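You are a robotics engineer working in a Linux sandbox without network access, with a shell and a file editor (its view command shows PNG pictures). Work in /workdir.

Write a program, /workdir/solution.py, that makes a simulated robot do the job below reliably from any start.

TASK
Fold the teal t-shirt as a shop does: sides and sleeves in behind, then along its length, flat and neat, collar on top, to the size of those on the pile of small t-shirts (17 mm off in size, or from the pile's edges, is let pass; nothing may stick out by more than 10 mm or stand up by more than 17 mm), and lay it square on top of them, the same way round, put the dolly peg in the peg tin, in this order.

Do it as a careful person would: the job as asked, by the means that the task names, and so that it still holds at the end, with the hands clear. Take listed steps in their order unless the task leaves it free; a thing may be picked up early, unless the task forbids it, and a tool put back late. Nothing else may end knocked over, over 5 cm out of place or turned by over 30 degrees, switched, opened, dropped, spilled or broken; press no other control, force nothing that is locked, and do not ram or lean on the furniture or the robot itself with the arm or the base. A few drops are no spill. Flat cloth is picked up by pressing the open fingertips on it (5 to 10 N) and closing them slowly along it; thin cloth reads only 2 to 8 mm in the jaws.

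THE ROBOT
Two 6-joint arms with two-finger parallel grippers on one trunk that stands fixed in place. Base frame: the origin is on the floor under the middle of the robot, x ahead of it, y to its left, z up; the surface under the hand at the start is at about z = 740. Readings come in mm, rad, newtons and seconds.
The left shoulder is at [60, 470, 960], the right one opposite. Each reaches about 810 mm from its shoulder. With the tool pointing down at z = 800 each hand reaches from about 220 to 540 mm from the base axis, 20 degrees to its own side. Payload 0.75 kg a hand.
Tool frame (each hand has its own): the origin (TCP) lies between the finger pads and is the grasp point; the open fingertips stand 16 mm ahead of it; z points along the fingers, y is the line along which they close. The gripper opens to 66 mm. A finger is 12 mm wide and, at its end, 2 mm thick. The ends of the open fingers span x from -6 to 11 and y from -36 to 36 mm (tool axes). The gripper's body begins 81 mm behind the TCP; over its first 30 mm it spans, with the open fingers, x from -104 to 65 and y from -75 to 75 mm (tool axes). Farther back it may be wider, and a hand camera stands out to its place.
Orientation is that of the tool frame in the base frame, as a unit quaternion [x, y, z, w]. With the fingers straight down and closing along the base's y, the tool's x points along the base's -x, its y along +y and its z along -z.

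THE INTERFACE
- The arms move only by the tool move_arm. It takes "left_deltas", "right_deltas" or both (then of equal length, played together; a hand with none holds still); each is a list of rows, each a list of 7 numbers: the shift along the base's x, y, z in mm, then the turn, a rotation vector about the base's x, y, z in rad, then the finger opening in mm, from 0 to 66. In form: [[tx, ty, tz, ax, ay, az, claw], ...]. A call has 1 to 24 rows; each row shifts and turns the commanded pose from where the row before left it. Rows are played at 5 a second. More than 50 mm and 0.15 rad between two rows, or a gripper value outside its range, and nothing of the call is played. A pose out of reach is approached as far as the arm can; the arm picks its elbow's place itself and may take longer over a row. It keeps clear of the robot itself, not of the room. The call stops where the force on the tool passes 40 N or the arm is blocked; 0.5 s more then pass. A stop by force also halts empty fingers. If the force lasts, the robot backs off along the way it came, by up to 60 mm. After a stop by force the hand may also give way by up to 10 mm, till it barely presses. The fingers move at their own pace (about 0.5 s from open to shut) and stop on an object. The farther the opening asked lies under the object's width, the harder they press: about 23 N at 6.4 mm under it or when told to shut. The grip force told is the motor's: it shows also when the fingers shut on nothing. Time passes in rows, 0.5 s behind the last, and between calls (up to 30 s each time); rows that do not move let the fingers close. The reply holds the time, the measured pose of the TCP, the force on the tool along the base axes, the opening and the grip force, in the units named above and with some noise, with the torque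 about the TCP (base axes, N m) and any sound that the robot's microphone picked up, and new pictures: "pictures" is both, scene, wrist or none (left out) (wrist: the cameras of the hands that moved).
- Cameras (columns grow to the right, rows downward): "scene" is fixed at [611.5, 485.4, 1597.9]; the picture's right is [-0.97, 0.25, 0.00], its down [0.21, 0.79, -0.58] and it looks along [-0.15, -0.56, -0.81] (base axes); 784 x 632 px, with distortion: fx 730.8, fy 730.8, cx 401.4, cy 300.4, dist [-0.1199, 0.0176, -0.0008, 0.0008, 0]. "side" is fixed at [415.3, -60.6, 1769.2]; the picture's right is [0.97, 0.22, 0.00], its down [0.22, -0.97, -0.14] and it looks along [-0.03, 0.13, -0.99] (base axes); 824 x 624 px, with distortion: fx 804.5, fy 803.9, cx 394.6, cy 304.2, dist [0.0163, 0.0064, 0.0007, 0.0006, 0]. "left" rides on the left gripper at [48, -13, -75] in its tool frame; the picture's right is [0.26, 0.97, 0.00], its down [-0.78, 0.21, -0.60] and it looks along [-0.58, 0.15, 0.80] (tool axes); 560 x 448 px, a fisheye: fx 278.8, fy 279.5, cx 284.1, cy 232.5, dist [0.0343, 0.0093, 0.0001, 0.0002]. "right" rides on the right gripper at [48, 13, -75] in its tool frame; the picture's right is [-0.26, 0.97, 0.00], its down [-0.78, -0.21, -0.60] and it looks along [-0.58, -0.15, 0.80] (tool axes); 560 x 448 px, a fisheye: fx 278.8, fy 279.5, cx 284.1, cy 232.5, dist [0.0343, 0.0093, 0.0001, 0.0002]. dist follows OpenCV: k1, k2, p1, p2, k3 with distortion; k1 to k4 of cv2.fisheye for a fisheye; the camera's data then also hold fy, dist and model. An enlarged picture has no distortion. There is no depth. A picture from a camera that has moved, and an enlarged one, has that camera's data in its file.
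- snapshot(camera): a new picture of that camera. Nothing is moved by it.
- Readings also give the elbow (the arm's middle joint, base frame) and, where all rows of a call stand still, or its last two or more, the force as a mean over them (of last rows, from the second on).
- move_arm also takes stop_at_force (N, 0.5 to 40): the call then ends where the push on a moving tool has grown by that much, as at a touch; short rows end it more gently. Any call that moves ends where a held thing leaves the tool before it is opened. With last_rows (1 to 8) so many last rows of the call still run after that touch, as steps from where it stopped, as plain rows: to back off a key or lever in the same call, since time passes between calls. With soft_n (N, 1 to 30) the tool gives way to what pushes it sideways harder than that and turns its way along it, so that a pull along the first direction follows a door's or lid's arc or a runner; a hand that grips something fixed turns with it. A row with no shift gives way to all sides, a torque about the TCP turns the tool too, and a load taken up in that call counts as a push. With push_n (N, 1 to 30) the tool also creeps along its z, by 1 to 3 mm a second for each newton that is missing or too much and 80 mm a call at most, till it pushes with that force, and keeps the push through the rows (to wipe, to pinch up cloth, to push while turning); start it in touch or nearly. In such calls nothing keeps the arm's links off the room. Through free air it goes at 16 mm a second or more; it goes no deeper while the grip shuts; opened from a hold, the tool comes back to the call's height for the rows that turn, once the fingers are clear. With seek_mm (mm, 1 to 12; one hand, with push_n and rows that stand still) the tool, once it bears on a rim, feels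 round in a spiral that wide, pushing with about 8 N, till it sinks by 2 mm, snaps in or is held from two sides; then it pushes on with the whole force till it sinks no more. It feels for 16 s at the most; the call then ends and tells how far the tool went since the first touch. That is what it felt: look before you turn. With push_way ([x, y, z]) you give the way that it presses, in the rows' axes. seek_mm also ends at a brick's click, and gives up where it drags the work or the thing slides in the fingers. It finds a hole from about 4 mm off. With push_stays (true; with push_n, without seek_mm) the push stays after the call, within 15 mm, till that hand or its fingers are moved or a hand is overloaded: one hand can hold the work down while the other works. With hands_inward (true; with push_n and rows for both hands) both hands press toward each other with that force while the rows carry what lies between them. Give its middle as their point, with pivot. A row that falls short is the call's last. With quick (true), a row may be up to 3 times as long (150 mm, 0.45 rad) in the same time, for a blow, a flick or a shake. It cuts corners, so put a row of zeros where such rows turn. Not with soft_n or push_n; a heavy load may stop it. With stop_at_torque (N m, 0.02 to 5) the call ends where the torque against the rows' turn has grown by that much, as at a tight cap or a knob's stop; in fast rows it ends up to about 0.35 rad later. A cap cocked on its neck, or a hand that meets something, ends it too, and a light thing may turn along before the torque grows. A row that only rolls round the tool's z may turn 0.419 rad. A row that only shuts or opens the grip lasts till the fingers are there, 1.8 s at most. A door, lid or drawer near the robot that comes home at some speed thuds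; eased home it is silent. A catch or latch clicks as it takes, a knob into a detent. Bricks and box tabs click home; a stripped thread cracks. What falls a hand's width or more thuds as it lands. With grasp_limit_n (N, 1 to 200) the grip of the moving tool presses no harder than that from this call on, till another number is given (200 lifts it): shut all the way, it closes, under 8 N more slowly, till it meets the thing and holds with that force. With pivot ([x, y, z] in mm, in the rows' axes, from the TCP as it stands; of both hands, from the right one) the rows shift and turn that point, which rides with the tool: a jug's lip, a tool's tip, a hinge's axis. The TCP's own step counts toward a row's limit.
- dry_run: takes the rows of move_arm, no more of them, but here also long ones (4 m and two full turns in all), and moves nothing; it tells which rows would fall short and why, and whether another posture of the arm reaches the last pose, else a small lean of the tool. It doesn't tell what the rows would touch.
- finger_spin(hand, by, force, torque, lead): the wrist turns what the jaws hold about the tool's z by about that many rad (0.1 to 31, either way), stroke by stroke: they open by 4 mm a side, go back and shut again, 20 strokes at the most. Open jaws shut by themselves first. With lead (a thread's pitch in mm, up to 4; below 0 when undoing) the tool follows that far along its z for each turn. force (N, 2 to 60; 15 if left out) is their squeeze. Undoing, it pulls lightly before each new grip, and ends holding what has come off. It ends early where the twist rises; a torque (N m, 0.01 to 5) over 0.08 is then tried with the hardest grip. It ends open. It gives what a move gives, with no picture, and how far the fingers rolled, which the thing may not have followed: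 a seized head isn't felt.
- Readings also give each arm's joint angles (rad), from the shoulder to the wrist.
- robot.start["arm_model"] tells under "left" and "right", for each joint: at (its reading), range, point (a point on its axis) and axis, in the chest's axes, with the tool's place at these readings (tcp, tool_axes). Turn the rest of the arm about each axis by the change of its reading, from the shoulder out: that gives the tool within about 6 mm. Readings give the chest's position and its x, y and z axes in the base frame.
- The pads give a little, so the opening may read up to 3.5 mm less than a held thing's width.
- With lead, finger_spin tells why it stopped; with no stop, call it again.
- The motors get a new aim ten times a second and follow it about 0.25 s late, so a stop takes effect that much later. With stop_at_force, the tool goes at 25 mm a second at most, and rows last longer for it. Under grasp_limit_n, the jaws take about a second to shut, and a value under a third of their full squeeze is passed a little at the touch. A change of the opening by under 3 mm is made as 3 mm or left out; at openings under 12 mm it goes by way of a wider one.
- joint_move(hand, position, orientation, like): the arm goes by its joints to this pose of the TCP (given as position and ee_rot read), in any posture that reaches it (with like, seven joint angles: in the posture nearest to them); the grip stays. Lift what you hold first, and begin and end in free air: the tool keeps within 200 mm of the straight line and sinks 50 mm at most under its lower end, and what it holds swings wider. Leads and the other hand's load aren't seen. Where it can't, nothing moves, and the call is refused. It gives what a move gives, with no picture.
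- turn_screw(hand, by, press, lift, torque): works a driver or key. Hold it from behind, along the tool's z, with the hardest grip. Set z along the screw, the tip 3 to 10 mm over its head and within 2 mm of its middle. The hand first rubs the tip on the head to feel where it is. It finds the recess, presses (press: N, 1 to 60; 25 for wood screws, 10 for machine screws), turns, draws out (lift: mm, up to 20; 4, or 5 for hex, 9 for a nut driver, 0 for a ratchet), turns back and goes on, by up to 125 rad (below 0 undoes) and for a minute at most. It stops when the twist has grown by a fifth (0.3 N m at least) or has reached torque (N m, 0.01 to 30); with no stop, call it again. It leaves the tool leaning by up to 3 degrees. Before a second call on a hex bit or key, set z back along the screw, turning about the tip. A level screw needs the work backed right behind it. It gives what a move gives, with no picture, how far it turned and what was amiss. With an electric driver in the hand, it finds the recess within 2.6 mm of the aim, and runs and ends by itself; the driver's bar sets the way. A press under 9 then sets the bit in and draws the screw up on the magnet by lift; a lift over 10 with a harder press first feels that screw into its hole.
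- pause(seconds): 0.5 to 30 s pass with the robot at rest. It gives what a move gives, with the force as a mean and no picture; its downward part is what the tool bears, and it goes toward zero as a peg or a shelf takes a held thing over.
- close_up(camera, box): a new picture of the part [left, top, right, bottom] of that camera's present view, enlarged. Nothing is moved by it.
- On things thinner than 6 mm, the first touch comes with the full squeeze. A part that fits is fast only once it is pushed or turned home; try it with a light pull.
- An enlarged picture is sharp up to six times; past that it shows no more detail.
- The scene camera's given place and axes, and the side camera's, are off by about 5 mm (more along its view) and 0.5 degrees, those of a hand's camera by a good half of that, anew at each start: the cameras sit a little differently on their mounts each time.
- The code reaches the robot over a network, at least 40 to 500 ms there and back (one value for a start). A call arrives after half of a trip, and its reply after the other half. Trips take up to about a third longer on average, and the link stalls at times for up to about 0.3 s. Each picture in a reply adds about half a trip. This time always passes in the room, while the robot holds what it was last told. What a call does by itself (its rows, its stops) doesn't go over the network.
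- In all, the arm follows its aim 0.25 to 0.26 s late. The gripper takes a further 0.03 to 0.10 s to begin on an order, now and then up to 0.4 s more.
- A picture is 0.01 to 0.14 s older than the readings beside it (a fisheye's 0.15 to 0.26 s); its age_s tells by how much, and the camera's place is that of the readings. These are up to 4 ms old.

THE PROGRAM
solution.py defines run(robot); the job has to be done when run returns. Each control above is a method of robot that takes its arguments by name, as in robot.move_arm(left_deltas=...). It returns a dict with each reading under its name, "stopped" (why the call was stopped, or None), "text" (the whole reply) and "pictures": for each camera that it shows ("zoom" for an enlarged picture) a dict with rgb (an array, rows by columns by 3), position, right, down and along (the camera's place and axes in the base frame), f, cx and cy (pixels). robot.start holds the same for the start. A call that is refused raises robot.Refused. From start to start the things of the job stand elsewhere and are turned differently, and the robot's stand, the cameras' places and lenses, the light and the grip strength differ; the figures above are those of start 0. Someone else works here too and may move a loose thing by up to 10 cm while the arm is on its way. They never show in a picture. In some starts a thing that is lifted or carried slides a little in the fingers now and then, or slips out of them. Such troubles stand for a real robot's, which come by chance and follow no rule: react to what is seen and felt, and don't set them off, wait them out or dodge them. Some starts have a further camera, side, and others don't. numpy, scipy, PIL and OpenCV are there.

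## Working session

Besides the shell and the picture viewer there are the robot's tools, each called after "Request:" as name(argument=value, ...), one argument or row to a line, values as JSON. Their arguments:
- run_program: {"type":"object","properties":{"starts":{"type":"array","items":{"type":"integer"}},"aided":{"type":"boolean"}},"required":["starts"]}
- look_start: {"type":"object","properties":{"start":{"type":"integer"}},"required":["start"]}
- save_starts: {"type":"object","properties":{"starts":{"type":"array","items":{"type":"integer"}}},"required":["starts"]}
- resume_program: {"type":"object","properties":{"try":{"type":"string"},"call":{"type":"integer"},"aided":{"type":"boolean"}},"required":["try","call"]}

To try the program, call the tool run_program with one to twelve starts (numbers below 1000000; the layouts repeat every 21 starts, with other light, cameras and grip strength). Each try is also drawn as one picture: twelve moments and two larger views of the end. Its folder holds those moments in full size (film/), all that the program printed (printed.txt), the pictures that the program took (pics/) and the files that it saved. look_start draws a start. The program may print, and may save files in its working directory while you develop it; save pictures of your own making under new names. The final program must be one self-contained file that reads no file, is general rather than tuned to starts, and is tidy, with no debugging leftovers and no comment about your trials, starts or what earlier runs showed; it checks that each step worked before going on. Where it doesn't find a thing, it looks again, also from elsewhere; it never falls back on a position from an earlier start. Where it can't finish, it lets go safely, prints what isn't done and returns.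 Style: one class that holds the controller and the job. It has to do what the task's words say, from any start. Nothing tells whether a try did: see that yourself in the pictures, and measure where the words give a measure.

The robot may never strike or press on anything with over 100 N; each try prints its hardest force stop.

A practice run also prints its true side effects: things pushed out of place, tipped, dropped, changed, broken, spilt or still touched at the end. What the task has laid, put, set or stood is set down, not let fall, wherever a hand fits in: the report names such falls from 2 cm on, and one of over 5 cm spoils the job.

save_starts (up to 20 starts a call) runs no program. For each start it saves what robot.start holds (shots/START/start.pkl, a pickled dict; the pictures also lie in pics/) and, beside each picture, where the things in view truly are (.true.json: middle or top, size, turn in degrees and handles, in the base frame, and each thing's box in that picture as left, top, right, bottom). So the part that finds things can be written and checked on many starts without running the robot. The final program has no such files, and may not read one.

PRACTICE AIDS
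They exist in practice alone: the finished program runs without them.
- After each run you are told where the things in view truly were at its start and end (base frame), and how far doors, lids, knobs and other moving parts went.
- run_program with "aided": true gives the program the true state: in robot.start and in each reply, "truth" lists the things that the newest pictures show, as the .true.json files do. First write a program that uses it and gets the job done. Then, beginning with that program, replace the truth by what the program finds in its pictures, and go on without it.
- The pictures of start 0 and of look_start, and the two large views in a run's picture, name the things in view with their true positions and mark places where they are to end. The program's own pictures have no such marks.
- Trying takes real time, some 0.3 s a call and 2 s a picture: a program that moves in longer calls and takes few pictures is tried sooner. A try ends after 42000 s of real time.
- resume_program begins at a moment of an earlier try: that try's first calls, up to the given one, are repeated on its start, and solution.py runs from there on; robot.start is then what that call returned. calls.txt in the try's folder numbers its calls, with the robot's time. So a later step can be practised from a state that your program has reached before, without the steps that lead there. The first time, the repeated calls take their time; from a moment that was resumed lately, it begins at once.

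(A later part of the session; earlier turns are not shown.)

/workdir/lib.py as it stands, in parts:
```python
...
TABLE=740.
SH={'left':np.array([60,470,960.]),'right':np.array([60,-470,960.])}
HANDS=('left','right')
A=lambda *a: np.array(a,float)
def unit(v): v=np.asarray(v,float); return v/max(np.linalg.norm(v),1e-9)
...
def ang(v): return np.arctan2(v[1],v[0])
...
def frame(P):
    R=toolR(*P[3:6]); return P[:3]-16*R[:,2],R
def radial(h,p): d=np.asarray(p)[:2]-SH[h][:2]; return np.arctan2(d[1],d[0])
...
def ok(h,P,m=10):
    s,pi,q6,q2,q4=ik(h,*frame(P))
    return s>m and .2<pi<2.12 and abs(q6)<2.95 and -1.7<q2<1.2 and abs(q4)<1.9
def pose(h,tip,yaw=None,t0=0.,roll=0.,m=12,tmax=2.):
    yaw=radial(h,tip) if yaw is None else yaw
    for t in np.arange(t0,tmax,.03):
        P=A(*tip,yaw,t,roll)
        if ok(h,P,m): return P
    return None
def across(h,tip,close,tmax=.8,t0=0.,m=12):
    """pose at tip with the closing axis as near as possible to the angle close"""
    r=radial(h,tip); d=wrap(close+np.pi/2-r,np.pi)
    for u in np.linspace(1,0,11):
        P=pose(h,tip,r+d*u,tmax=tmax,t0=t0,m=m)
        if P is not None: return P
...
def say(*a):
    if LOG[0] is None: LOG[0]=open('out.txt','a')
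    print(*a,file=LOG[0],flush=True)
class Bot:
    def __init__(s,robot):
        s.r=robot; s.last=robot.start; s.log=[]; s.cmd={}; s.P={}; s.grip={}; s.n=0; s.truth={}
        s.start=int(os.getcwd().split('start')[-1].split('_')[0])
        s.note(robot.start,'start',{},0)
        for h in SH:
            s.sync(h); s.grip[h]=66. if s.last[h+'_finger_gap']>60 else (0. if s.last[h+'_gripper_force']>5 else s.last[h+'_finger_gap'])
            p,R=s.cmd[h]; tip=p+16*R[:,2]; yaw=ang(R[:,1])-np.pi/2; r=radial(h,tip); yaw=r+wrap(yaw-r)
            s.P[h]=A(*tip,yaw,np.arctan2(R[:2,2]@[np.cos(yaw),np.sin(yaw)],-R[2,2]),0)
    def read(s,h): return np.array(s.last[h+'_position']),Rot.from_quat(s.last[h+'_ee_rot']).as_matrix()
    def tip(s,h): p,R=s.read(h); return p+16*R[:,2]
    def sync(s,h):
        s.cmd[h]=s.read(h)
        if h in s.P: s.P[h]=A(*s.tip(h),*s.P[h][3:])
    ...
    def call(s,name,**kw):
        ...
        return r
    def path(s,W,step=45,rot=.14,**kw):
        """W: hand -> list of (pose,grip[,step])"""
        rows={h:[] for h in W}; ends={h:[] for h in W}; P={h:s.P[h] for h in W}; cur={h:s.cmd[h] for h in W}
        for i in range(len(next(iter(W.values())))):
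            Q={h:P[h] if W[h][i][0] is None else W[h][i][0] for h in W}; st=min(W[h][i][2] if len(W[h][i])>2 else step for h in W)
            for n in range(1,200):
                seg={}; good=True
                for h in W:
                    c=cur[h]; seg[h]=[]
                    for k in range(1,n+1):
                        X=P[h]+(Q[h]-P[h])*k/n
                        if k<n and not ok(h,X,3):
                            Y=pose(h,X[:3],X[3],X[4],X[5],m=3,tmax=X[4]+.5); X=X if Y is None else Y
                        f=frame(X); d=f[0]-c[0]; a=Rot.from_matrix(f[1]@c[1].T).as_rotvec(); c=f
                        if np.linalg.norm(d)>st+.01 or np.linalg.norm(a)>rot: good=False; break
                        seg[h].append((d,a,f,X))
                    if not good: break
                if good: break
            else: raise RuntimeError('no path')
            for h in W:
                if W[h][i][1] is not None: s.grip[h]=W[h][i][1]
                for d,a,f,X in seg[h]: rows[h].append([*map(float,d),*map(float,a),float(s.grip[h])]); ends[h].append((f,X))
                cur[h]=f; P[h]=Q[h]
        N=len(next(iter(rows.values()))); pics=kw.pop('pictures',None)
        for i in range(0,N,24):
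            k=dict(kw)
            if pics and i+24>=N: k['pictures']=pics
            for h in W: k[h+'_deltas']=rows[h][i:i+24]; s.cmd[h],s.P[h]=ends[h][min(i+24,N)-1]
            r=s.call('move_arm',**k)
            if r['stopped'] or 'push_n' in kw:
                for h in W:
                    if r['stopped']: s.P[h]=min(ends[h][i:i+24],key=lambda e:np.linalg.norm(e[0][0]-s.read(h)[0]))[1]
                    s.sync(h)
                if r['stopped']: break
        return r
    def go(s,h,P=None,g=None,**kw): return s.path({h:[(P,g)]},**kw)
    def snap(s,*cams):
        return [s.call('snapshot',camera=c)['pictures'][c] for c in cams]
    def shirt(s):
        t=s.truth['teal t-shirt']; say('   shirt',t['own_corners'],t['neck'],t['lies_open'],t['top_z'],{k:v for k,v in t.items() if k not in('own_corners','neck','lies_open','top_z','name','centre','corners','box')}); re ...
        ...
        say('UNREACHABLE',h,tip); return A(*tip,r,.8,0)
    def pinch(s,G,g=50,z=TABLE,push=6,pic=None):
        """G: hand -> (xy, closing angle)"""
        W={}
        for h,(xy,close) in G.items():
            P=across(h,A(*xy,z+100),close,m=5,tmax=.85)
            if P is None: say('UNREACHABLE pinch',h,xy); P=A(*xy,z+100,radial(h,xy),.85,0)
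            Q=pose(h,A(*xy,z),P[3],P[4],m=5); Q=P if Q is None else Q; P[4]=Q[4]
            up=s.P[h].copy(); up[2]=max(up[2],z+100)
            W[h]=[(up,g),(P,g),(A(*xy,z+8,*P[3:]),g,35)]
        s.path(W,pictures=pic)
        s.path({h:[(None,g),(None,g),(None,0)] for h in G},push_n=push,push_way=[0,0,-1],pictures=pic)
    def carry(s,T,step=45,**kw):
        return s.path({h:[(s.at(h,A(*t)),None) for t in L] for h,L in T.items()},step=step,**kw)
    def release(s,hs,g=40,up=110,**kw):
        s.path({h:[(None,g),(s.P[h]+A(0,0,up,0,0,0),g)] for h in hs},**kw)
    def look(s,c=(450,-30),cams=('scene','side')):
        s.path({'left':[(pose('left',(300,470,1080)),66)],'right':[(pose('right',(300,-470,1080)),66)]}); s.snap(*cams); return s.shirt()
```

View /workdir/view/m1.png

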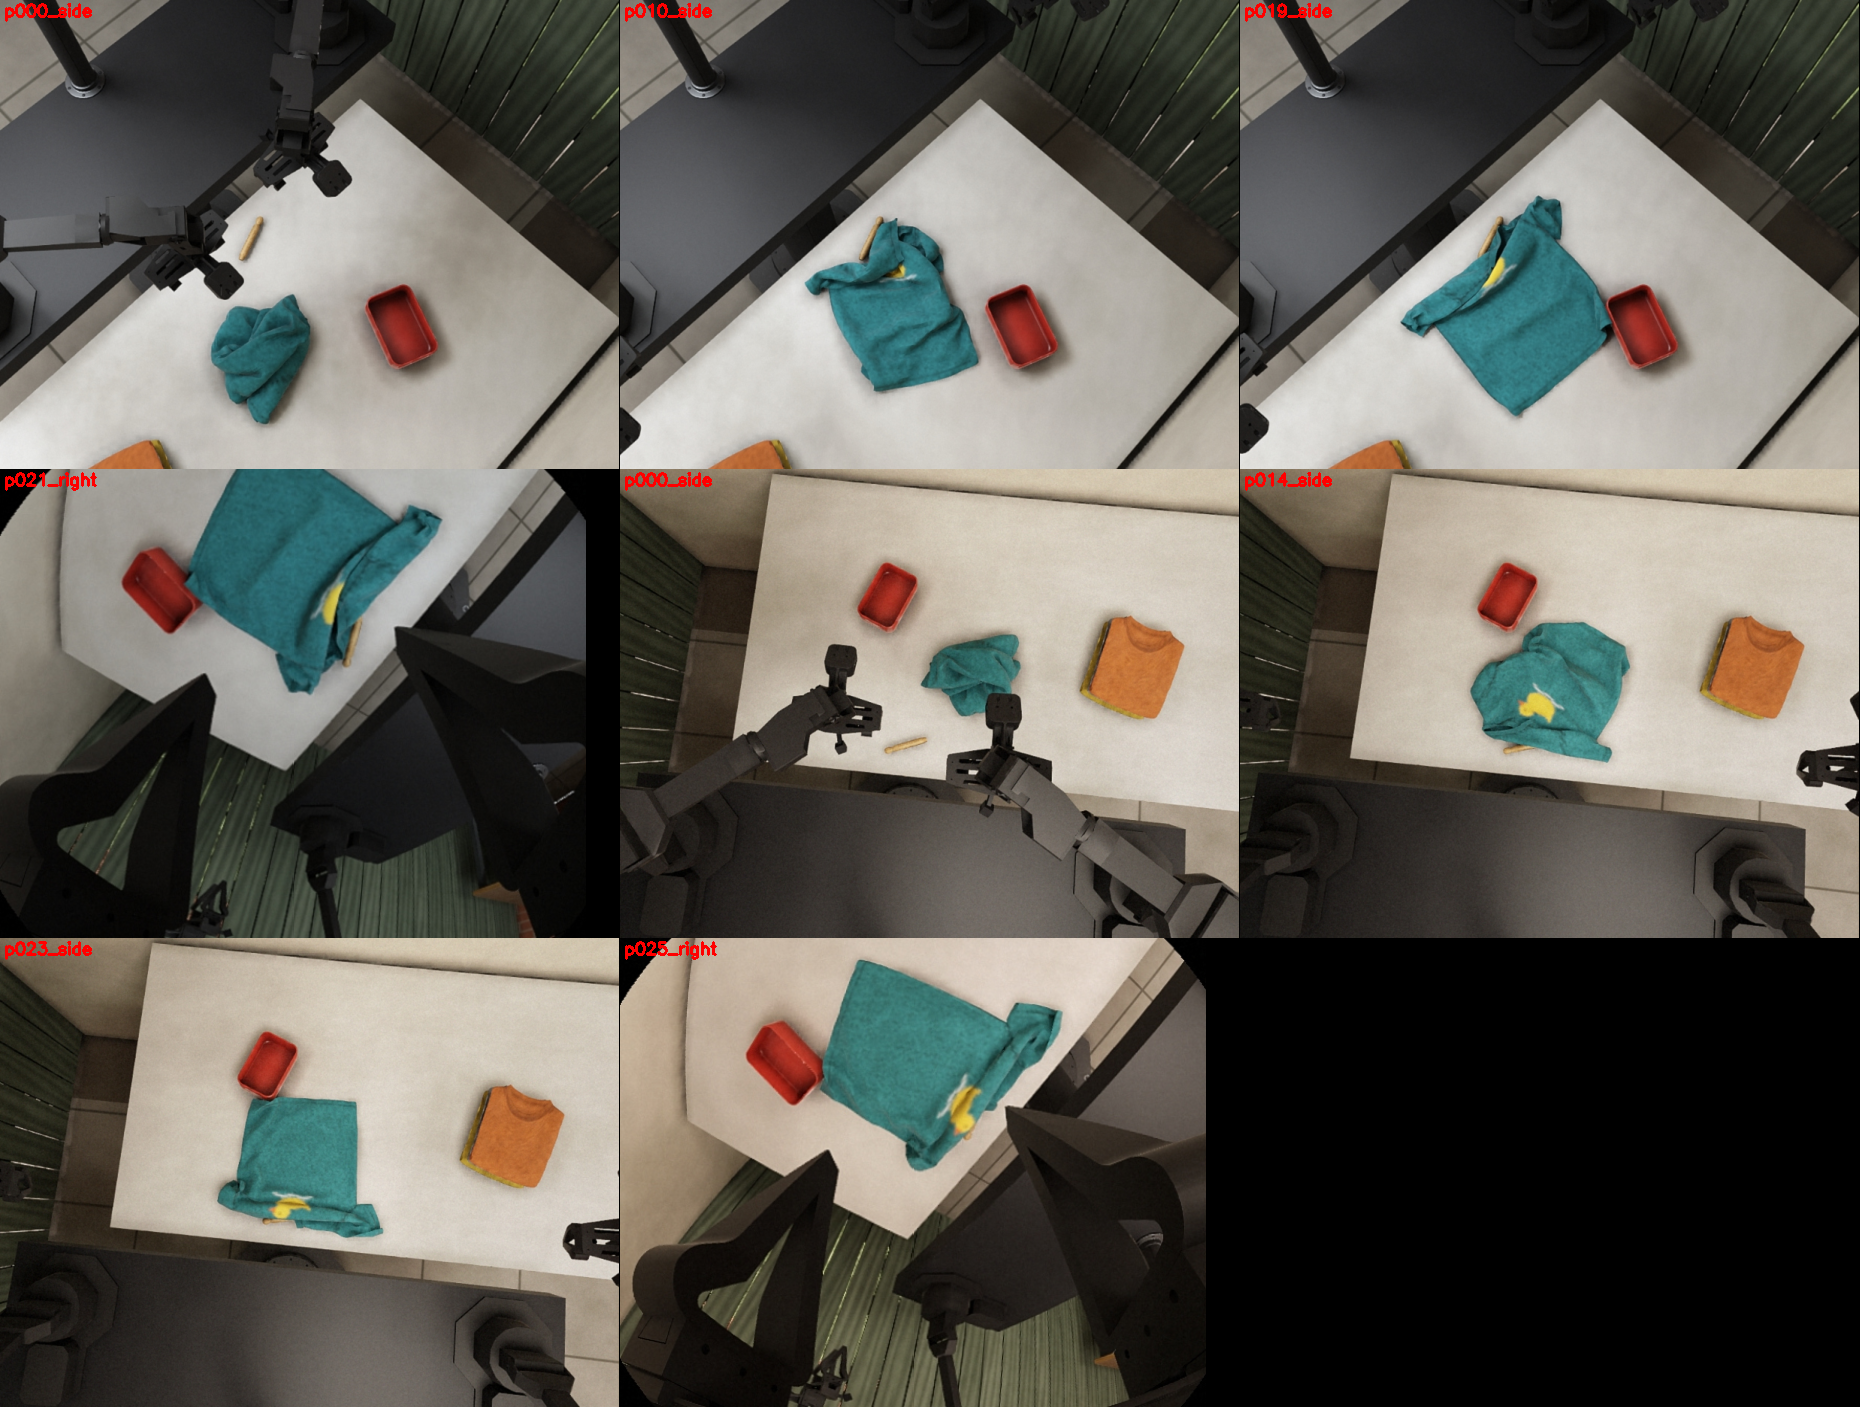

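```bash
cd /workdir; python3 - <<'E'
s=open('lib.py').read()
a=s.index("    def path(s,W"); b=s.index("    def go(s,h")
s=s[:a]+'''    def path(s,W,step=45,rot=.14,**kw):
        """W: hand -> list of (pose,grip[,step])"""
        rows={h:[] for h in W}; ends={h:[] for h in W}; P={h:s.P[h] for h in W}; cur={h:s.cmd[h] for h in W}
        for i in range(len(next(iter(W.values())))):
            Q={h:P[h] if W[h][i][0] is None else W[h][i][0] for h in W}; st=min(W[h][i][2] if len(W[h][i])>2 else step for h in W)
            n=1
            for h in W:
                d=Q[h]-P[h]; n=max(n,int(np.ceil(max(np.linalg.norm(d[:3])/st,np.hypot(d[4],abs(d[3]-d[5]*np.cos(Q[h][4]))+abs(d[5]*np.sin(Q[h][4])))/(rot-.01))-1e-6)))
                if W[h][i][1] is not None: s.grip[h]=W[h][i][1]
            for k in range(1,n+1):
                seg={}; m=1
                for h in W:
                    X=P[h]+(Q[h]-P[h])*k/n
                    if k<n and not ok(h,X,3):
                        Y=pose(h,X[:3],X[3],X[4],X[5],m=3,tmax=X[4]+.5); X=X if Y is None else Y
                    f=frame(X); d=f[0]-cur[h][0]; a=Rot.from_matrix(f[1]@cur[h][1].T).as_rotvec(); seg[h]=(d,a,cur[h],X); cur[h]=f
                    m=max(m,int(np.ceil(max(np.linalg.norm(d)/49.5,np.linalg.norm(a)/.149))))
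                for h,(d,a,c,X) in seg.items():
                    for j in range(1,m+1):
                        rows[h].append([*map(float,d/m),*map(float,a/m),float(s.grip[h])]); ends[h].append(((c[0]+d*j/m,Rot.from_rotvec(a*j/m).as_matrix()@c[1]),X))
            P=Q
        N=len(next(iter(rows.values()))); pics=kw.pop('pictures',None)
        for i in range(0,N,24):
            k=dict(kw)
            if pics and i+24>=N: k['pictures']=pics
            for h in W: k[h+'_deltas']=rows[h][i:i+24]; s.cmd[h],s.P[h]=ends[h][min(i+24,N)-1]
            r=s.call('move_arm',**k)
            s.cut=bool(r['stopped']) or 'out of reach' in r['text']
            if s.cut or 'push_n' in kw:
                for h in W:
                    if s.cut: s.P[h]=min(ends[h][i:i+24],key=lambda e:np.linalg.norm(e[0][0]-s.read(h)[0])+300*Rot.from_matrix(e[0][1].T@s.read(h)[1]).magnitude())[1]
                    s.sync(h)
                if s.cut: break
        return r
'''+s[b:]
a=s.index("    def pinch(s,G"); b=s.index("    def carry(s")
s=s[:a]+'''    def settle(s,hs,ax=(1,1,0)):
        W={}
        for h in hs:
            e=(s.tip(h)-s.P[h][:3])*ax; s.cmd[h]=(s.cmd[h][0]+e,s.cmd[h][1]); W[h]=[(None,None)]
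        return s.path(W)
    def pinch(s,G,g=50,z=TABLE,push=6,pic=None,t0=0.):
        """G: hand -> (xy, closing angle)"""
        W={}
        for h,(xy,close) in G.items():
            P=across(h,A(*xy,z+100),close,m=8,tmax=.85,t0=t0)
            if P is None: say('UNREACHABLE pinch',h,xy); P=A(*xy,z+100,radial(h,xy),.85,0)
            Q=pose(h,A(*xy,z),P[3],P[4],m=8,tmax=.9); Q=P if Q is None else Q; P[4]=Q[4]
            up=s.P[h].copy(); up[2]=max(up[2],z+100)
            W[h]=[(up,g),(P,g),(A(*xy,z+4,*P[3:]),g,35)]
        s.path(W,pictures=pic)
        if len(G)==1 or s.mode==0: s.path({h:[(None,g),(None,0)] for h in G},push_n=push,push_way=[0,0,-1],pictures=pic)
        else: s.path({h:[(s.P[h]+A(0,0,-14,0,0,0),g),(None,0)] for h in G},pictures=pic)
'''+s[b:]
s=s.replace("s.n=0; s.truth={}","s.n=0; s.truth={}; s.mode=0")
open('lib.py','w').write(s)
E
cat > solution.py <<'E'
import sys; sys.path.insert(0,'/workdir')
from lib import *
SG={'left':1,'right':-1}
def probe(b,n):
    rng=np.random.default_rng(b.start); out=[]
    while len(out)<n:
        c=A(rng.uniform(350,500),rng.uniform(-50,50),rng.uniform(800,1000)); a=rng.uniform(.2,np.pi-.2); u=A(np.cos(a),np.sin(a),0)
        P={h:A(*(c+u*SG[h]*170),radial(h,c)+rng.uniform(-1.3,1.3),rng.uniform(0,.8),0) for h in HANDS}
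        if not all(ok(h,P[h]) and ok(h,P[h]-A(*u*SG[h]*130,0,0,0)) for h in HANDS): continue
        rows={}
        for h in HANDS:
            f=frame(P[h]); d=f[0]-b.cmd[h][0]; r=Rot.from_matrix(f[1]@b.cmd[h][1].T).as_rotvec()
            rows[h+'_deltas']=[[*map(float,d),*map(float,r),30.]]+[[*map(float,-u*SG[h]*6),0,0,0,30.]]*23
        r=b.r.dry_run(**rows); out.append((P,u,r['text']))
    pickle.dump(out,open('probe.pkl','wb')); say(out[0][2], {k:v for k,v in r.items() if k not in('text','pictures')})
def clear(b,yl):
    h='left'; t=b.truth['dolly peg']; p=A(*t['centre'][:2],743); P=across(h,p,np.radians(t['yaw']))
    b.path({h:[(P+A(0,0,100,0,0,0),50),(P,50,30),(None,0)]})
    q=A(360,yl-45,743); Q=across(h,q,np.pi/2)
    b.path({h:[(P+A(0,0,25,0,0,0),0),(Q+A(0,0,25,0,0,0),0),(Q,0,15),(None,35),(Q+A(0,0,130,0,0,0),35)]})
    t=b.truth['peg tin']; a=np.radians(t['yaw']); n=A(-np.sin(a),np.cos(a)); n=-n*np.sign(n[0]); p=A(*(t['centre'][:2]+n*73),768)
    n2=A(np.cos(a),np.sin(a)); n2*=np.sign(n2[1]); p=A(*(t['centre'][:2]+n2*48+n*20),768); P=across(h,p,ang(n2),t0=.3)
    b.path({h:[(P+A(0,0,100,0,0,0),30),(P,30,30),(None,0)]})
    Q=pose(h,A(700,yl-35,768),P[3],P[4]); P[4]=P[4]
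    b.path({h:[(P+A(0,0,8,0,0,0),0),(Q+A(0,0,8,0,0,0),0,30),(Q,0),(None,25),(Q+A(0,0,130,0,0,0),25)]})
def lay(b,w,y0,toward=True,H=440,x_end=None,shake=False):
    T=lambda L:{h:[(x,y0+SG[h]*w,z) for x,z in L] for h in HANDS}
    if toward: L=[(630,740+H),(610,740+H-70),(x_end+90,810),(x_end,756)]
    else: L=[(300,740+H),(320,740+H-70),(x_end-90,810),(x_end,756)]
    b.carry({h:[b.P[h][:3]+A(0,0,90),(470,y0+SG[h]*w,740+H)] for h in HANDS},pictures='scene')
    b.carry(T(L)); b.release(HANDS)
def axes(K):
    m=(K[0,:2]+K[1,:2])/2; u=unit(K[4,:2]-m); return m,u,A(-u[1],u[0])
def fold(b,K,side,v):
    m,u,n=axes(K); n=n*np.sign(n[0])*side
    H=max(K[:2,:2],key=lambda p:p@n); S=max(K[2:4,:2],key=lambda p:p@n)
    pts=[H-n*12+u*(18 if v%2 else 40),S-n*(25 if v%2 else 45)-u*25]; pts.sort(key=lambda p:-p[1])
    b.pinch({h:(p,ang(n)) for h,p in zip(HANDS,pts)},g=40,pic='wrist')
    T={}
    for h,p in zip(HANDS,pts):
        d=(p-m)@n-88; T[h]=[(*(p-n*d*(1-np.cos(a))),750+max(d-12,10)*np.sin(a)*.85+(6 if a>2 else 0)) for a in np.linspace(0,np.pi,7)[1:]]
    b.carry(T,step=40,pictures='both'); b.release(HANDS,g=25)
def run(robot):
    b=Bot(robot); v={7:0,28:1,49:2,12:3,33:4,54:5,6:0,27:1,48:2,0:3,21:4,8:5}[b.start]; b.mode=v//3
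    b.look(cams=()); probe(b,25)
    clear(b,{0:400,6:445,7:505,8:395,12:520}[b.start%21]); b.look(cams=('side',))
    K=b.shirt(); t=b.truth['teal t-shirt']; c=np.array(t['centre'])[:2]
    a=ang(K[4,:2]-c)-ang(A(5,115)); R=np.array([[np.cos(a),-np.sin(a)],[np.sin(a),np.cos(a)]])
    tipA=c+R@A(-22,122); tipB=c+R@A(80,-85)
    b.pinch({'left':(tipA,ang(tipA-c)+np.pi/2),'right':(tipB,ang(tipB-c)+np.pi/2)},g=60,t0=.5)
    b.path({h:[(b.P[h]+A(0,SG[h]*12,40,0,0,0),None)] for h in HANDS})
    lay(b,125,20,x_end=290); K=b.look()
    if v%3:
        m,u,n=axes(K); Hs=sorted(K[:2,:2],key=lambda p:-p[1]); e=unit(Hs[0]-Hs[1])
        b.pinch({h:(p+u*14-e*SG[h]*14,ang(u)) for h,p in zip(HANDS,Hs)},g=45,pic='wrist',t0=.3)
        lay(b,132,0,x_end=290); K=b.look()
    if v%3==2:
        pass
    best=None
    m,u,n=axes(K)
    for sd in(1,-1):
        H=max(K[:2,:2],key=lambda p:p@n*sd); S=max(K[2:4,:2],key=lambda p:p@n*sd); pts=[H-n*sd*14+u*14,S-n*sd*18-u*15]
        for o in(pts,pts[::-1]):
            far=max(np.linalg.norm(p-SH[h][:2]) for h,p in zip(HANDS,o))
            if best is None or far<best[0]: best=(far,o,n*sd,o is pts)
    far,o,nn,hemleft=best; say('side',best)
    up=(K[1,:2]-K[0,:2])@n>0; say('H2 left of axis',up)
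    b.pinch({h:(p,ang(nn)) for h,p in zip(HANDS,o)},g=45,pic='wrist',t0=.2)
    e=o[0]-o[1]; keep=(e[0]*nn[1]-e[1]*nn[0])>0
    faceup=not up
    toward=(keep!=faceup); say('keep',keep,'faceup',faceup,'toward',toward)
    lay(b,158,-20,toward,H=470,x_end=300 if toward else 630); K=b.look()
    b.go('right',pose('right',(440,-120,1150),t0=.3,roll=-1.5)); b.snap('right')
    for side in((1,-1) if v%2 else(-1,1)):
        fold(b,K,side,v); b.look()
E
```

```text
(no output)
```

Request:
run_program(
  starts=[7,28,49,12,33,54,6,27,48,0,21,8],
  aided=true,
)

```text
start 7: the program ran to its end; ended at 122 s after 66 calls; force stops 3, the hardest at 70 N; side effects: none; picture: runs/008_start7/film.png
truly, at the start (base frame, mm): teal t-shirt middle [522.0, -88.0, 766.0], its own corners (two of the hem, then the upper outer ends) [[540.0, -90.0, 741.0], [495.0, -42.0, 741.0], [465.0, -12.0, 745.0], [602.0, -145.0, 741.0]], the middle of its top edge [496.0, 24.0, 741.0], 24% lying open; dolly peg middle [338.0, 143.0, 747.0], turned 146.0 degrees; peg tin top [586.0, 206.0, 744.0], turned -104.0 degrees; peg tin middle [586.0, 206.0, 765.0], turned -104.0 degrees
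truly, at the end (base frame, mm): teal t-shirt middle [413.0, 33.0, 759.0], its own corners (two of the hem, then the upper outer ends) [[433.0, -126.0, 760.0], [435.0, -132.0, 744.0], [420.0, 74.0, 741.0], [324.0, 8.0, 741.0]], the middle of its top edge [420.0, 212.0, 749.0], 29% lying open; dolly peg middle [330.0, 151.0, 747.0], turned -31.0 degrees; peg tin top [706.0, 414.0, 744.0], turned -103.0 degrees; folded orange t-shirt middle [509.0, -618.0, 792.0], turned -68.0 degrees; folded grey t-shirt middle [520.0, -620.0, 771.0], turned -67.0 degrees; folded yellow t-shirt middle [512.0, -615.0, 750.0], turned -69.0 degrees

start 28: the program ran to its end; ended at 141 s after 75 calls; force stops 0; side effects: none; picture: runs/008_start28/film.png
truly, at the start (base frame, mm): teal t-shirt middle [522.0, -88.0, 766.0], its own corners (two of the hem, then the upper outer ends) [[540.0, -91.0, 741.0], [495.0, -42.0, 741.0], [465.0, -12.0, 745.0], [602.0, -146.0, 741.0]], the middle of its top edge [496.0, 24.0, 741.0], 24% lying open; dolly peg middle [338.0, 143.0, 747.0], turned 146.0 degrees; peg tin top [586.0, 206.0, 744.0], turned -104.0 degrees; peg tin middle [586.0, 206.0, 765.0], turned -104.0 degrees
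truly, at the end (base frame, mm): teal t-shirt middle [401.0, 40.0, 751.0], its own corners (two of the hem, then the upper outer ends) [[387.0, -46.0, 753.0], [310.0, 124.0, 745.0], [483.0, 200.0, 741.0], [478.0, -127.0, 741.0]], the middle of its top edge [555.0, 27.0, 747.0], 54% lying open; dolly peg middle [301.0, 180.0, 747.0], turned -63.0 degrees; peg tin top [710.0, 413.0, 744.0], turned -102.0 degrees; folded orange t-shirt middle [509.0, -619.0, 792.0], turned -68.0 degrees; folded grey t-shirt middle [519.0, -620.0, 771.0], turned -67.0 degrees; folded yellow t-shirt middle [512.0, -615.0, 750.0], turned -69.0 degrees

start 49: the program ran to its end; ended at 153 s after 75 calls; force stops 0; side effects: none; picture: runs/008_start49/film.png
truly, at the start (base frame, mm): teal t-shirt middle [522.0, -88.0, 766.0], its own corners (two of the hem, then the upper outer ends) [[540.0, -90.0, 741.0], [495.0, -42.0, 741.0], [465.0, -12.0, 745.0], [602.0, -145.0, 741.0]], the middle of its top edge [496.0, 24.0, 741.0], 24% lying open; dolly peg middle [338.0, 143.0, 747.0], turned 146.0 degrees; peg tin top [586.0, 206.0, 744.0], turned -104.0 degrees; peg tin middle [586.0, 206.0, 765.0], turned -104.0 degrees
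truly, at the end (base frame, mm): teal t-shirt middle [541.0, -170.0, 760.0], its own corners (two of the hem, then the upper outer ends) [[484.0, -190.0, 751.0], [373.0, -185.0, 744.0], [656.0, -113.0, 743.0], [537.0, -111.0, 741.0]], the middle of its top edge [685.0, -174.0, 744.0], 32% lying open; dolly peg middle [333.0, 144.0, 747.0], turned 147.0 degrees; peg tin top [705.0, 413.0, 744.0], turned -102.0 degrees; folded orange t-shirt middle [509.0, -618.0, 792.0], turned -68.0 degrees; folded grey t-shirt middle [520.0, -620.0, 771.0], turned -67.0 degrees; folded yellow t-shirt middle [512.0, -615.0, 750.0], turned -69.0 degrees

start 12: the program ran to its end; ended at 105 s after 65 calls; force stops 4, the hardest at 52 N; side effects: none; picture: runs/008_start12/film.png
truly, at the start (base frame, mm): teal t-shirt middle [408.0, -40.0, 766.0], its own corners (two of the hem, then the upper outer ends) [[427.0, -41.0, 741.0], [379.0, 5.0, 741.0], [348.0, 33.0, 745.0], [492.0, -92.0, 741.0]], the middle of its top edge [376.0, 71.0, 741.0], 24% lying open; dolly peg middle [336.0, 236.0, 747.0], turned 1.0 degrees; peg tin top [575.0, 234.0, 744.0], turned -88.0 degrees; peg tin middle [575.0, 234.0, 765.0], turned -88.0 degrees
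truly, at the end (base frame, mm): teal t-shirt middle [310.0, 110.0, 763.0], its own corners (two of the hem, then the upper outer ends) [[289.0, 11.0, 749.0], [385.0, 71.0, 741.0], [291.0, 74.0, 741.0], [235.0, 195.0, 763.0]], the middle of its top edge [293.0, 171.0, 743.0], 22% lying open; dolly peg middle [357.0, 474.0, 747.0], turned 90.0 degrees; peg tin top [715.0, 433.0, 744.0], turned -88.0 degrees; folded orange t-shirt middle [519.0, -560.0, 792.0], turned -72.0 degrees; folded grey t-shirt middle [530.0, -559.0, 771.0], turned -71.0 degrees; folded yellow t-shirt middle [523.0, -553.0, 750.0], turned -74.0 degrees

start 33: the program ran to its end; ended at 132 s after 73 calls; force stops 1, the hardest at 43 N; side effects: none; picture: runs/008_start33/film.png
truly, at the start (base frame, mm): teal t-shirt middle [408.0, -39.0, 766.0], its own corners (two of the hem, then the upper outer ends) [[427.0, -41.0, 741.0], [379.0, 5.0, 741.0], [348.0, 34.0, 745.0], [492.0, -92.0, 741.0]], the middle of its top edge [376.0, 71.0, 741.0], 24% lying open; dolly peg middle [336.0, 236.0, 747.0], turned 1.0 degrees; peg tin top [575.0, 234.0, 744.0], turned -88.0 degrees; peg tin middle [575.0, 234.0, 765.0], turned -88.0 degrees
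truly, at the end (base frame, mm): teal t-shirt middle [384.0, -55.0, 751.0], its own corners (two of the hem, then the upper outer ends) [[436.0, -178.0, 752.0], [238.0, -192.0, 761.0], [227.0, 34.0, 744.0], [463.0, 64.0, 759.0]], the middle of its top edge [449.0, 112.0, 742.0], 52% lying open; dolly peg middle [357.0, 472.0, 747.0], turned 90.0 degrees; peg tin top [718.0, 432.0, 744.0], turned -88.0 degrees; folded orange t-shirt middle [520.0, -560.0, 792.0], turned -72.0 degrees; folded grey t-shirt middle [531.0, -558.0, 771.0], turned -71.0 degrees; folded yellow t-shirt middle [523.0, -553.0, 750.0], turned -74.0 degrees

start 54: the program ran to its end; ended at 135 s after 74 calls; force stops 1, the hardest at 40 N; side effects: none; picture: runs/008_start54/film.png
truly, at the start (base frame, mm): teal t-shirt middle [408.0, -40.0, 766.0], its own corners (two of the hem, then the upper outer ends) [[427.0, -41.0, 741.0], [379.0, 5.0, 741.0], [348.0, 33.0, 745.0], [492.0, -92.0, 741.0]], the middle of its top edge [376.0, 71.0, 741.0], 24% lying open; dolly peg middle [336.0, 236.0, 747.0], turned 1.0 degrees; peg tin top [575.0, 234.0, 744.0], turned -88.0 degrees; peg tin middle [575.0, 234.0, 765.0], turned -88.0 degrees
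truly, at the end (base frame, mm): teal t-shirt middle [404.0, -46.0, 752.0], its own corners (two of the hem, then the upper outer ends) [[484.0, -158.0, 742.0], [288.0, -205.0, 746.0], [219.0, 58.0, 744.0], [469.0, 55.0, 769.0]], the middle of its top edge [452.0, 138.0, 742.0], 56% lying open; dolly peg middle [390.0, 235.0, 747.0], turned 8.0 degrees; peg tin top [717.0, 433.0, 744.0], turned -88.0 degrees; folded orange t-shirt middle [519.0, -560.0, 792.0], turned -72.0 degrees; folded grey t-shirt middle [530.0, -559.0, 771.0], turned -71.0 degrees; folded yellow t-shirt middle [523.0, -553.0, 750.0], turned -74.0 degrees

start 6: the program ran to its end; ended at 109 s after 67 calls; force stops 2, the hardest at 41 N; side effects: none; picture: runs/008_start6/film.png
truly, at the start (base frame, mm): teal t-shirt middle [494.0, -134.0, 766.0], its own corners (two of the hem, then the upper outer ends) [[512.0, -139.0, 741.0], [475.0, -84.0, 741.0], [451.0, -49.0, 745.0], [564.0, -204.0, 741.0]], the middle of its top edge [488.0, -19.0, 741.0], 24% lying open; dolly peg middle [295.0, 24.0, 747.0], turned -158.0 degrees; peg tin top [654.0, 105.0, 744.0], turned -112.0 degrees; peg tin middle [654.0, 105.0, 765.0], turned -112.0 degrees
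truly, at the end (base frame, mm): teal t-shirt middle [445.0, 0.0, 753.0], its own corners (two of the hem, then the upper outer ends) [[596.0, -183.0, 746.0], [415.0, -180.0, 742.0], [303.0, 40.0, 746.0], [513.0, 74.0, 750.0]], the middle of its top edge [398.0, 94.0, 765.0], 46% lying open; dolly peg middle [285.0, 22.0, 747.0], turned -157.0 degrees; peg tin top [696.0, 353.0, 744.0], turned -114.0 degrees; folded orange t-shirt middle [540.0, -505.0, 792.0], turned -107.0 degrees; folded grey t-shirt middle [549.0, -513.0, 771.0], turned -106.0 degrees; folded yellow t-shirt middle [544.0, -505.0, 750.0], turned -109.0 degrees

start 27: the program ran to its end; ended at 138 s after 74 calls; force stops 0; side effects: none; picture: runs/008_start27/film.png
truly, at the start (base frame, mm): teal t-shirt middle [494.0, -134.0, 766.0], its own corners (two of the hem, then the upper outer ends) [[512.0, -139.0, 741.0], [475.0, -84.0, 741.0], [452.0, -49.0, 745.0], [564.0, -204.0, 741.0]], the middle of its top edge [488.0, -19.0, 741.0], 24% lying open; dolly peg middle [295.0, 24.0, 747.0], turned -158.0 degrees; peg tin top [654.0, 105.0, 744.0], turned -112.0 degrees; peg tin middle [654.0, 105.0, 765.0], turned -112.0 degrees
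truly, at the end (base frame, mm): teal t-shirt middle [390.0, 46.0, 752.0], its own corners (two of the hem, then the upper outer ends) [[465.0, -171.0, 754.0], [293.0, -113.0, 748.0], [327.0, 173.0, 759.0], [473.0, 140.0, 755.0]], the middle of its top edge [420.0, 212.0, 742.0], 55% lying open; dolly peg middle [263.0, 25.0, 747.0], turned -176.0 degrees; peg tin top [697.0, 354.0, 744.0], turned -113.0 degrees; folded orange t-shirt middle [541.0, -505.0, 792.0], turned -107.0 degrees; folded grey t-shirt middle [549.0, -513.0, 771.0], turned -106.0 degrees; folded yellow t-shirt middle [544.0, -504.0, 750.0], turned -108.0 degrees

start 48: the program ran to its end; ended at 138 s after 74 calls; force stops 0; side effects: dolly peg on the floor; picture: runs/008_start48/film.png
truly, at the start (base frame, mm): teal t-shirt middle [494.0, -134.0, 766.0], its own corners (two of the hem, then the upper outer ends) [[512.0, -139.0, 741.0], [475.0, -84.0, 741.0], [451.0, -49.0, 745.0], [564.0, -204.0, 741.0]], the middle of its top edge [488.0, -19.0, 741.0], 24% lying open; dolly peg middle [295.0, 24.0, 747.0], turned -158.0 degrees; peg tin top [654.0, 105.0, 744.0], turned -112.0 degrees; peg tin middle [654.0, 105.0, 765.0], turned -112.0 degrees
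truly, at the end (base frame, mm): teal t-shirt middle [316.0, 19.0, 747.0], its own corners (two of the hem, then the upper outer ends) [[479.0, -123.0, 748.0], [320.0, -188.0, 744.0], [178.0, 109.0, 722.0], [461.0, 149.0, 742.0]], the middle of its top edge [217.0, 178.0, 741.0], 62% lying open; peg tin top [699.0, 354.0, 744.0], turned -113.0 degrees; folded orange t-shirt middle [540.0, -505.0, 792.0], turned -107.0 degrees; folded grey t-shirt middle [549.0, -513.0, 771.0], turned -106.0 degrees

start 0: the program ran to its end; ended at 108 s after 66 calls; force stops 0; side effects: none; picture: runs/008_start0/film.png
truly, at the start (base frame, mm): teal t-shirt middle [537.0, -149.0, 766.0], its own corners (two of the hem, then the upper outer ends) [[555.0, -156.0, 741.0], [524.0, -97.0, 741.0], [503.0, -60.0, 745.0], [600.0, -225.0, 741.0]], the middle of its top edge [542.0, -34.0, 741.0], 24% lying open; dolly peg middle [365.0, -16.0, 747.0], turned -144.0 degrees; peg tin top [659.0, 114.0, 744.0], turned -96.0 degrees; peg tin middle [659.0, 114.0, 765.0], turned -96.0 degrees
truly, at the end (base frame, mm): teal t-shirt middle [364.0, -13.0, 736.0], its own corners (two of the hem, then the upper outer ends) [[415.0, -178.0, 743.0], [523.0, -9.0, 742.0], [337.0, 97.0, 754.0], [266.0, -98.0, 610.0]], the middle of its top edge [249.0, 127.0, 708.0], 52% lying open; dolly peg middle [366.0, 355.0, 747.0], turned -87.0 degrees; peg tin top [711.0, 323.0, 744.0], turned -96.0 degrees; folded orange t-shirt middle [521.0, -539.0, 792.0], turned -58.0 degrees; folded grey t-shirt middle [529.0, -539.0, 771.0], turned -57.0 degrees; folded yellow t-shirt middle [522.0, -538.0, 750.0], turned -60.0 degrees

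start 21: the program ran to its end; ended at 121 s after 75 calls; force stops 0; side effects: none; picture: runs/008_start21/film.png
truly, at the start (base frame, mm): teal t-shirt middle [537.0, -149.0, 766.0], its own corners (two of the hem, then the upper outer ends) [[555.0, -156.0, 741.0], [524.0, -97.0, 741.0], [503.0, -60.0, 745.0], [600.0, -225.0, 741.0]], the middle of its top edge [542.0, -34.0, 741.0], 24% lying open; dolly peg middle [365.0, -16.0, 747.0], turned -144.0 degrees; peg tin top [659.0, 114.0, 744.0], turned -96.0 degrees; peg tin middle [659.0, 114.0, 765.0], turned -96.0 degrees
truly, at the end (base frame, mm): teal t-shirt middle [367.0, -107.0, 756.0], its own corners (two of the hem, then the upper outer ends) [[494.0, -229.0, 750.0], [314.0, -189.0, 755.0], [253.0, -161.0, 742.0], [382.0, -44.0, 777.0]], the middle of its top edge [334.0, 47.0, 749.0], 38% lying open; peg tin top [712.0, 323.0, 744.0], turned -95.0 degrees; folded orange t-shirt middle [521.0, -539.0, 792.0], turned -58.0 degrees; folded grey t-shirt middle [529.0, -539.0, 771.0], turned -57.0 degrees; folded yellow t-shirt middle [522.0, -538.0, 750.0], turned -60.0 degrees

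start 8: the program ran to its end; ended at 130 s after 76 calls; force stops 2, the hardest at 84 N; side effects: none; picture: runs/008_start8/film.png
truly, at the start (base frame, mm): teal t-shirt middle [554.0, -115.0, 766.0], its own corners (two of the hem, then the upper outer ends) [[572.0, -119.0, 741.0], [533.0, -65.0, 741.0], [508.0, -31.0, 745.0], [626.0, -182.0, 741.0]], the middle of its top edge [543.0, 0.0, 741.0], 24% lying open; dolly peg middle [349.0, 39.0, 747.0], turned -44.0 degrees; peg tin top [552.0, 132.0, 744.0], turned -80.0 degrees; peg tin middle [552.0, 132.0, 765.0], turned -80.0 degrees
truly, at the end (base frame, mm): teal t-shirt middle [380.0, -47.0, 750.0], its own corners (two of the hem, then the upper outer ends) [[521.0, -201.0, 756.0], [340.0, -203.0, 747.0], [267.0, -13.0, 670.0], [460.0, 12.0, 741.0]], the middle of its top edge [386.0, 124.0, 743.0], 54% lying open
```

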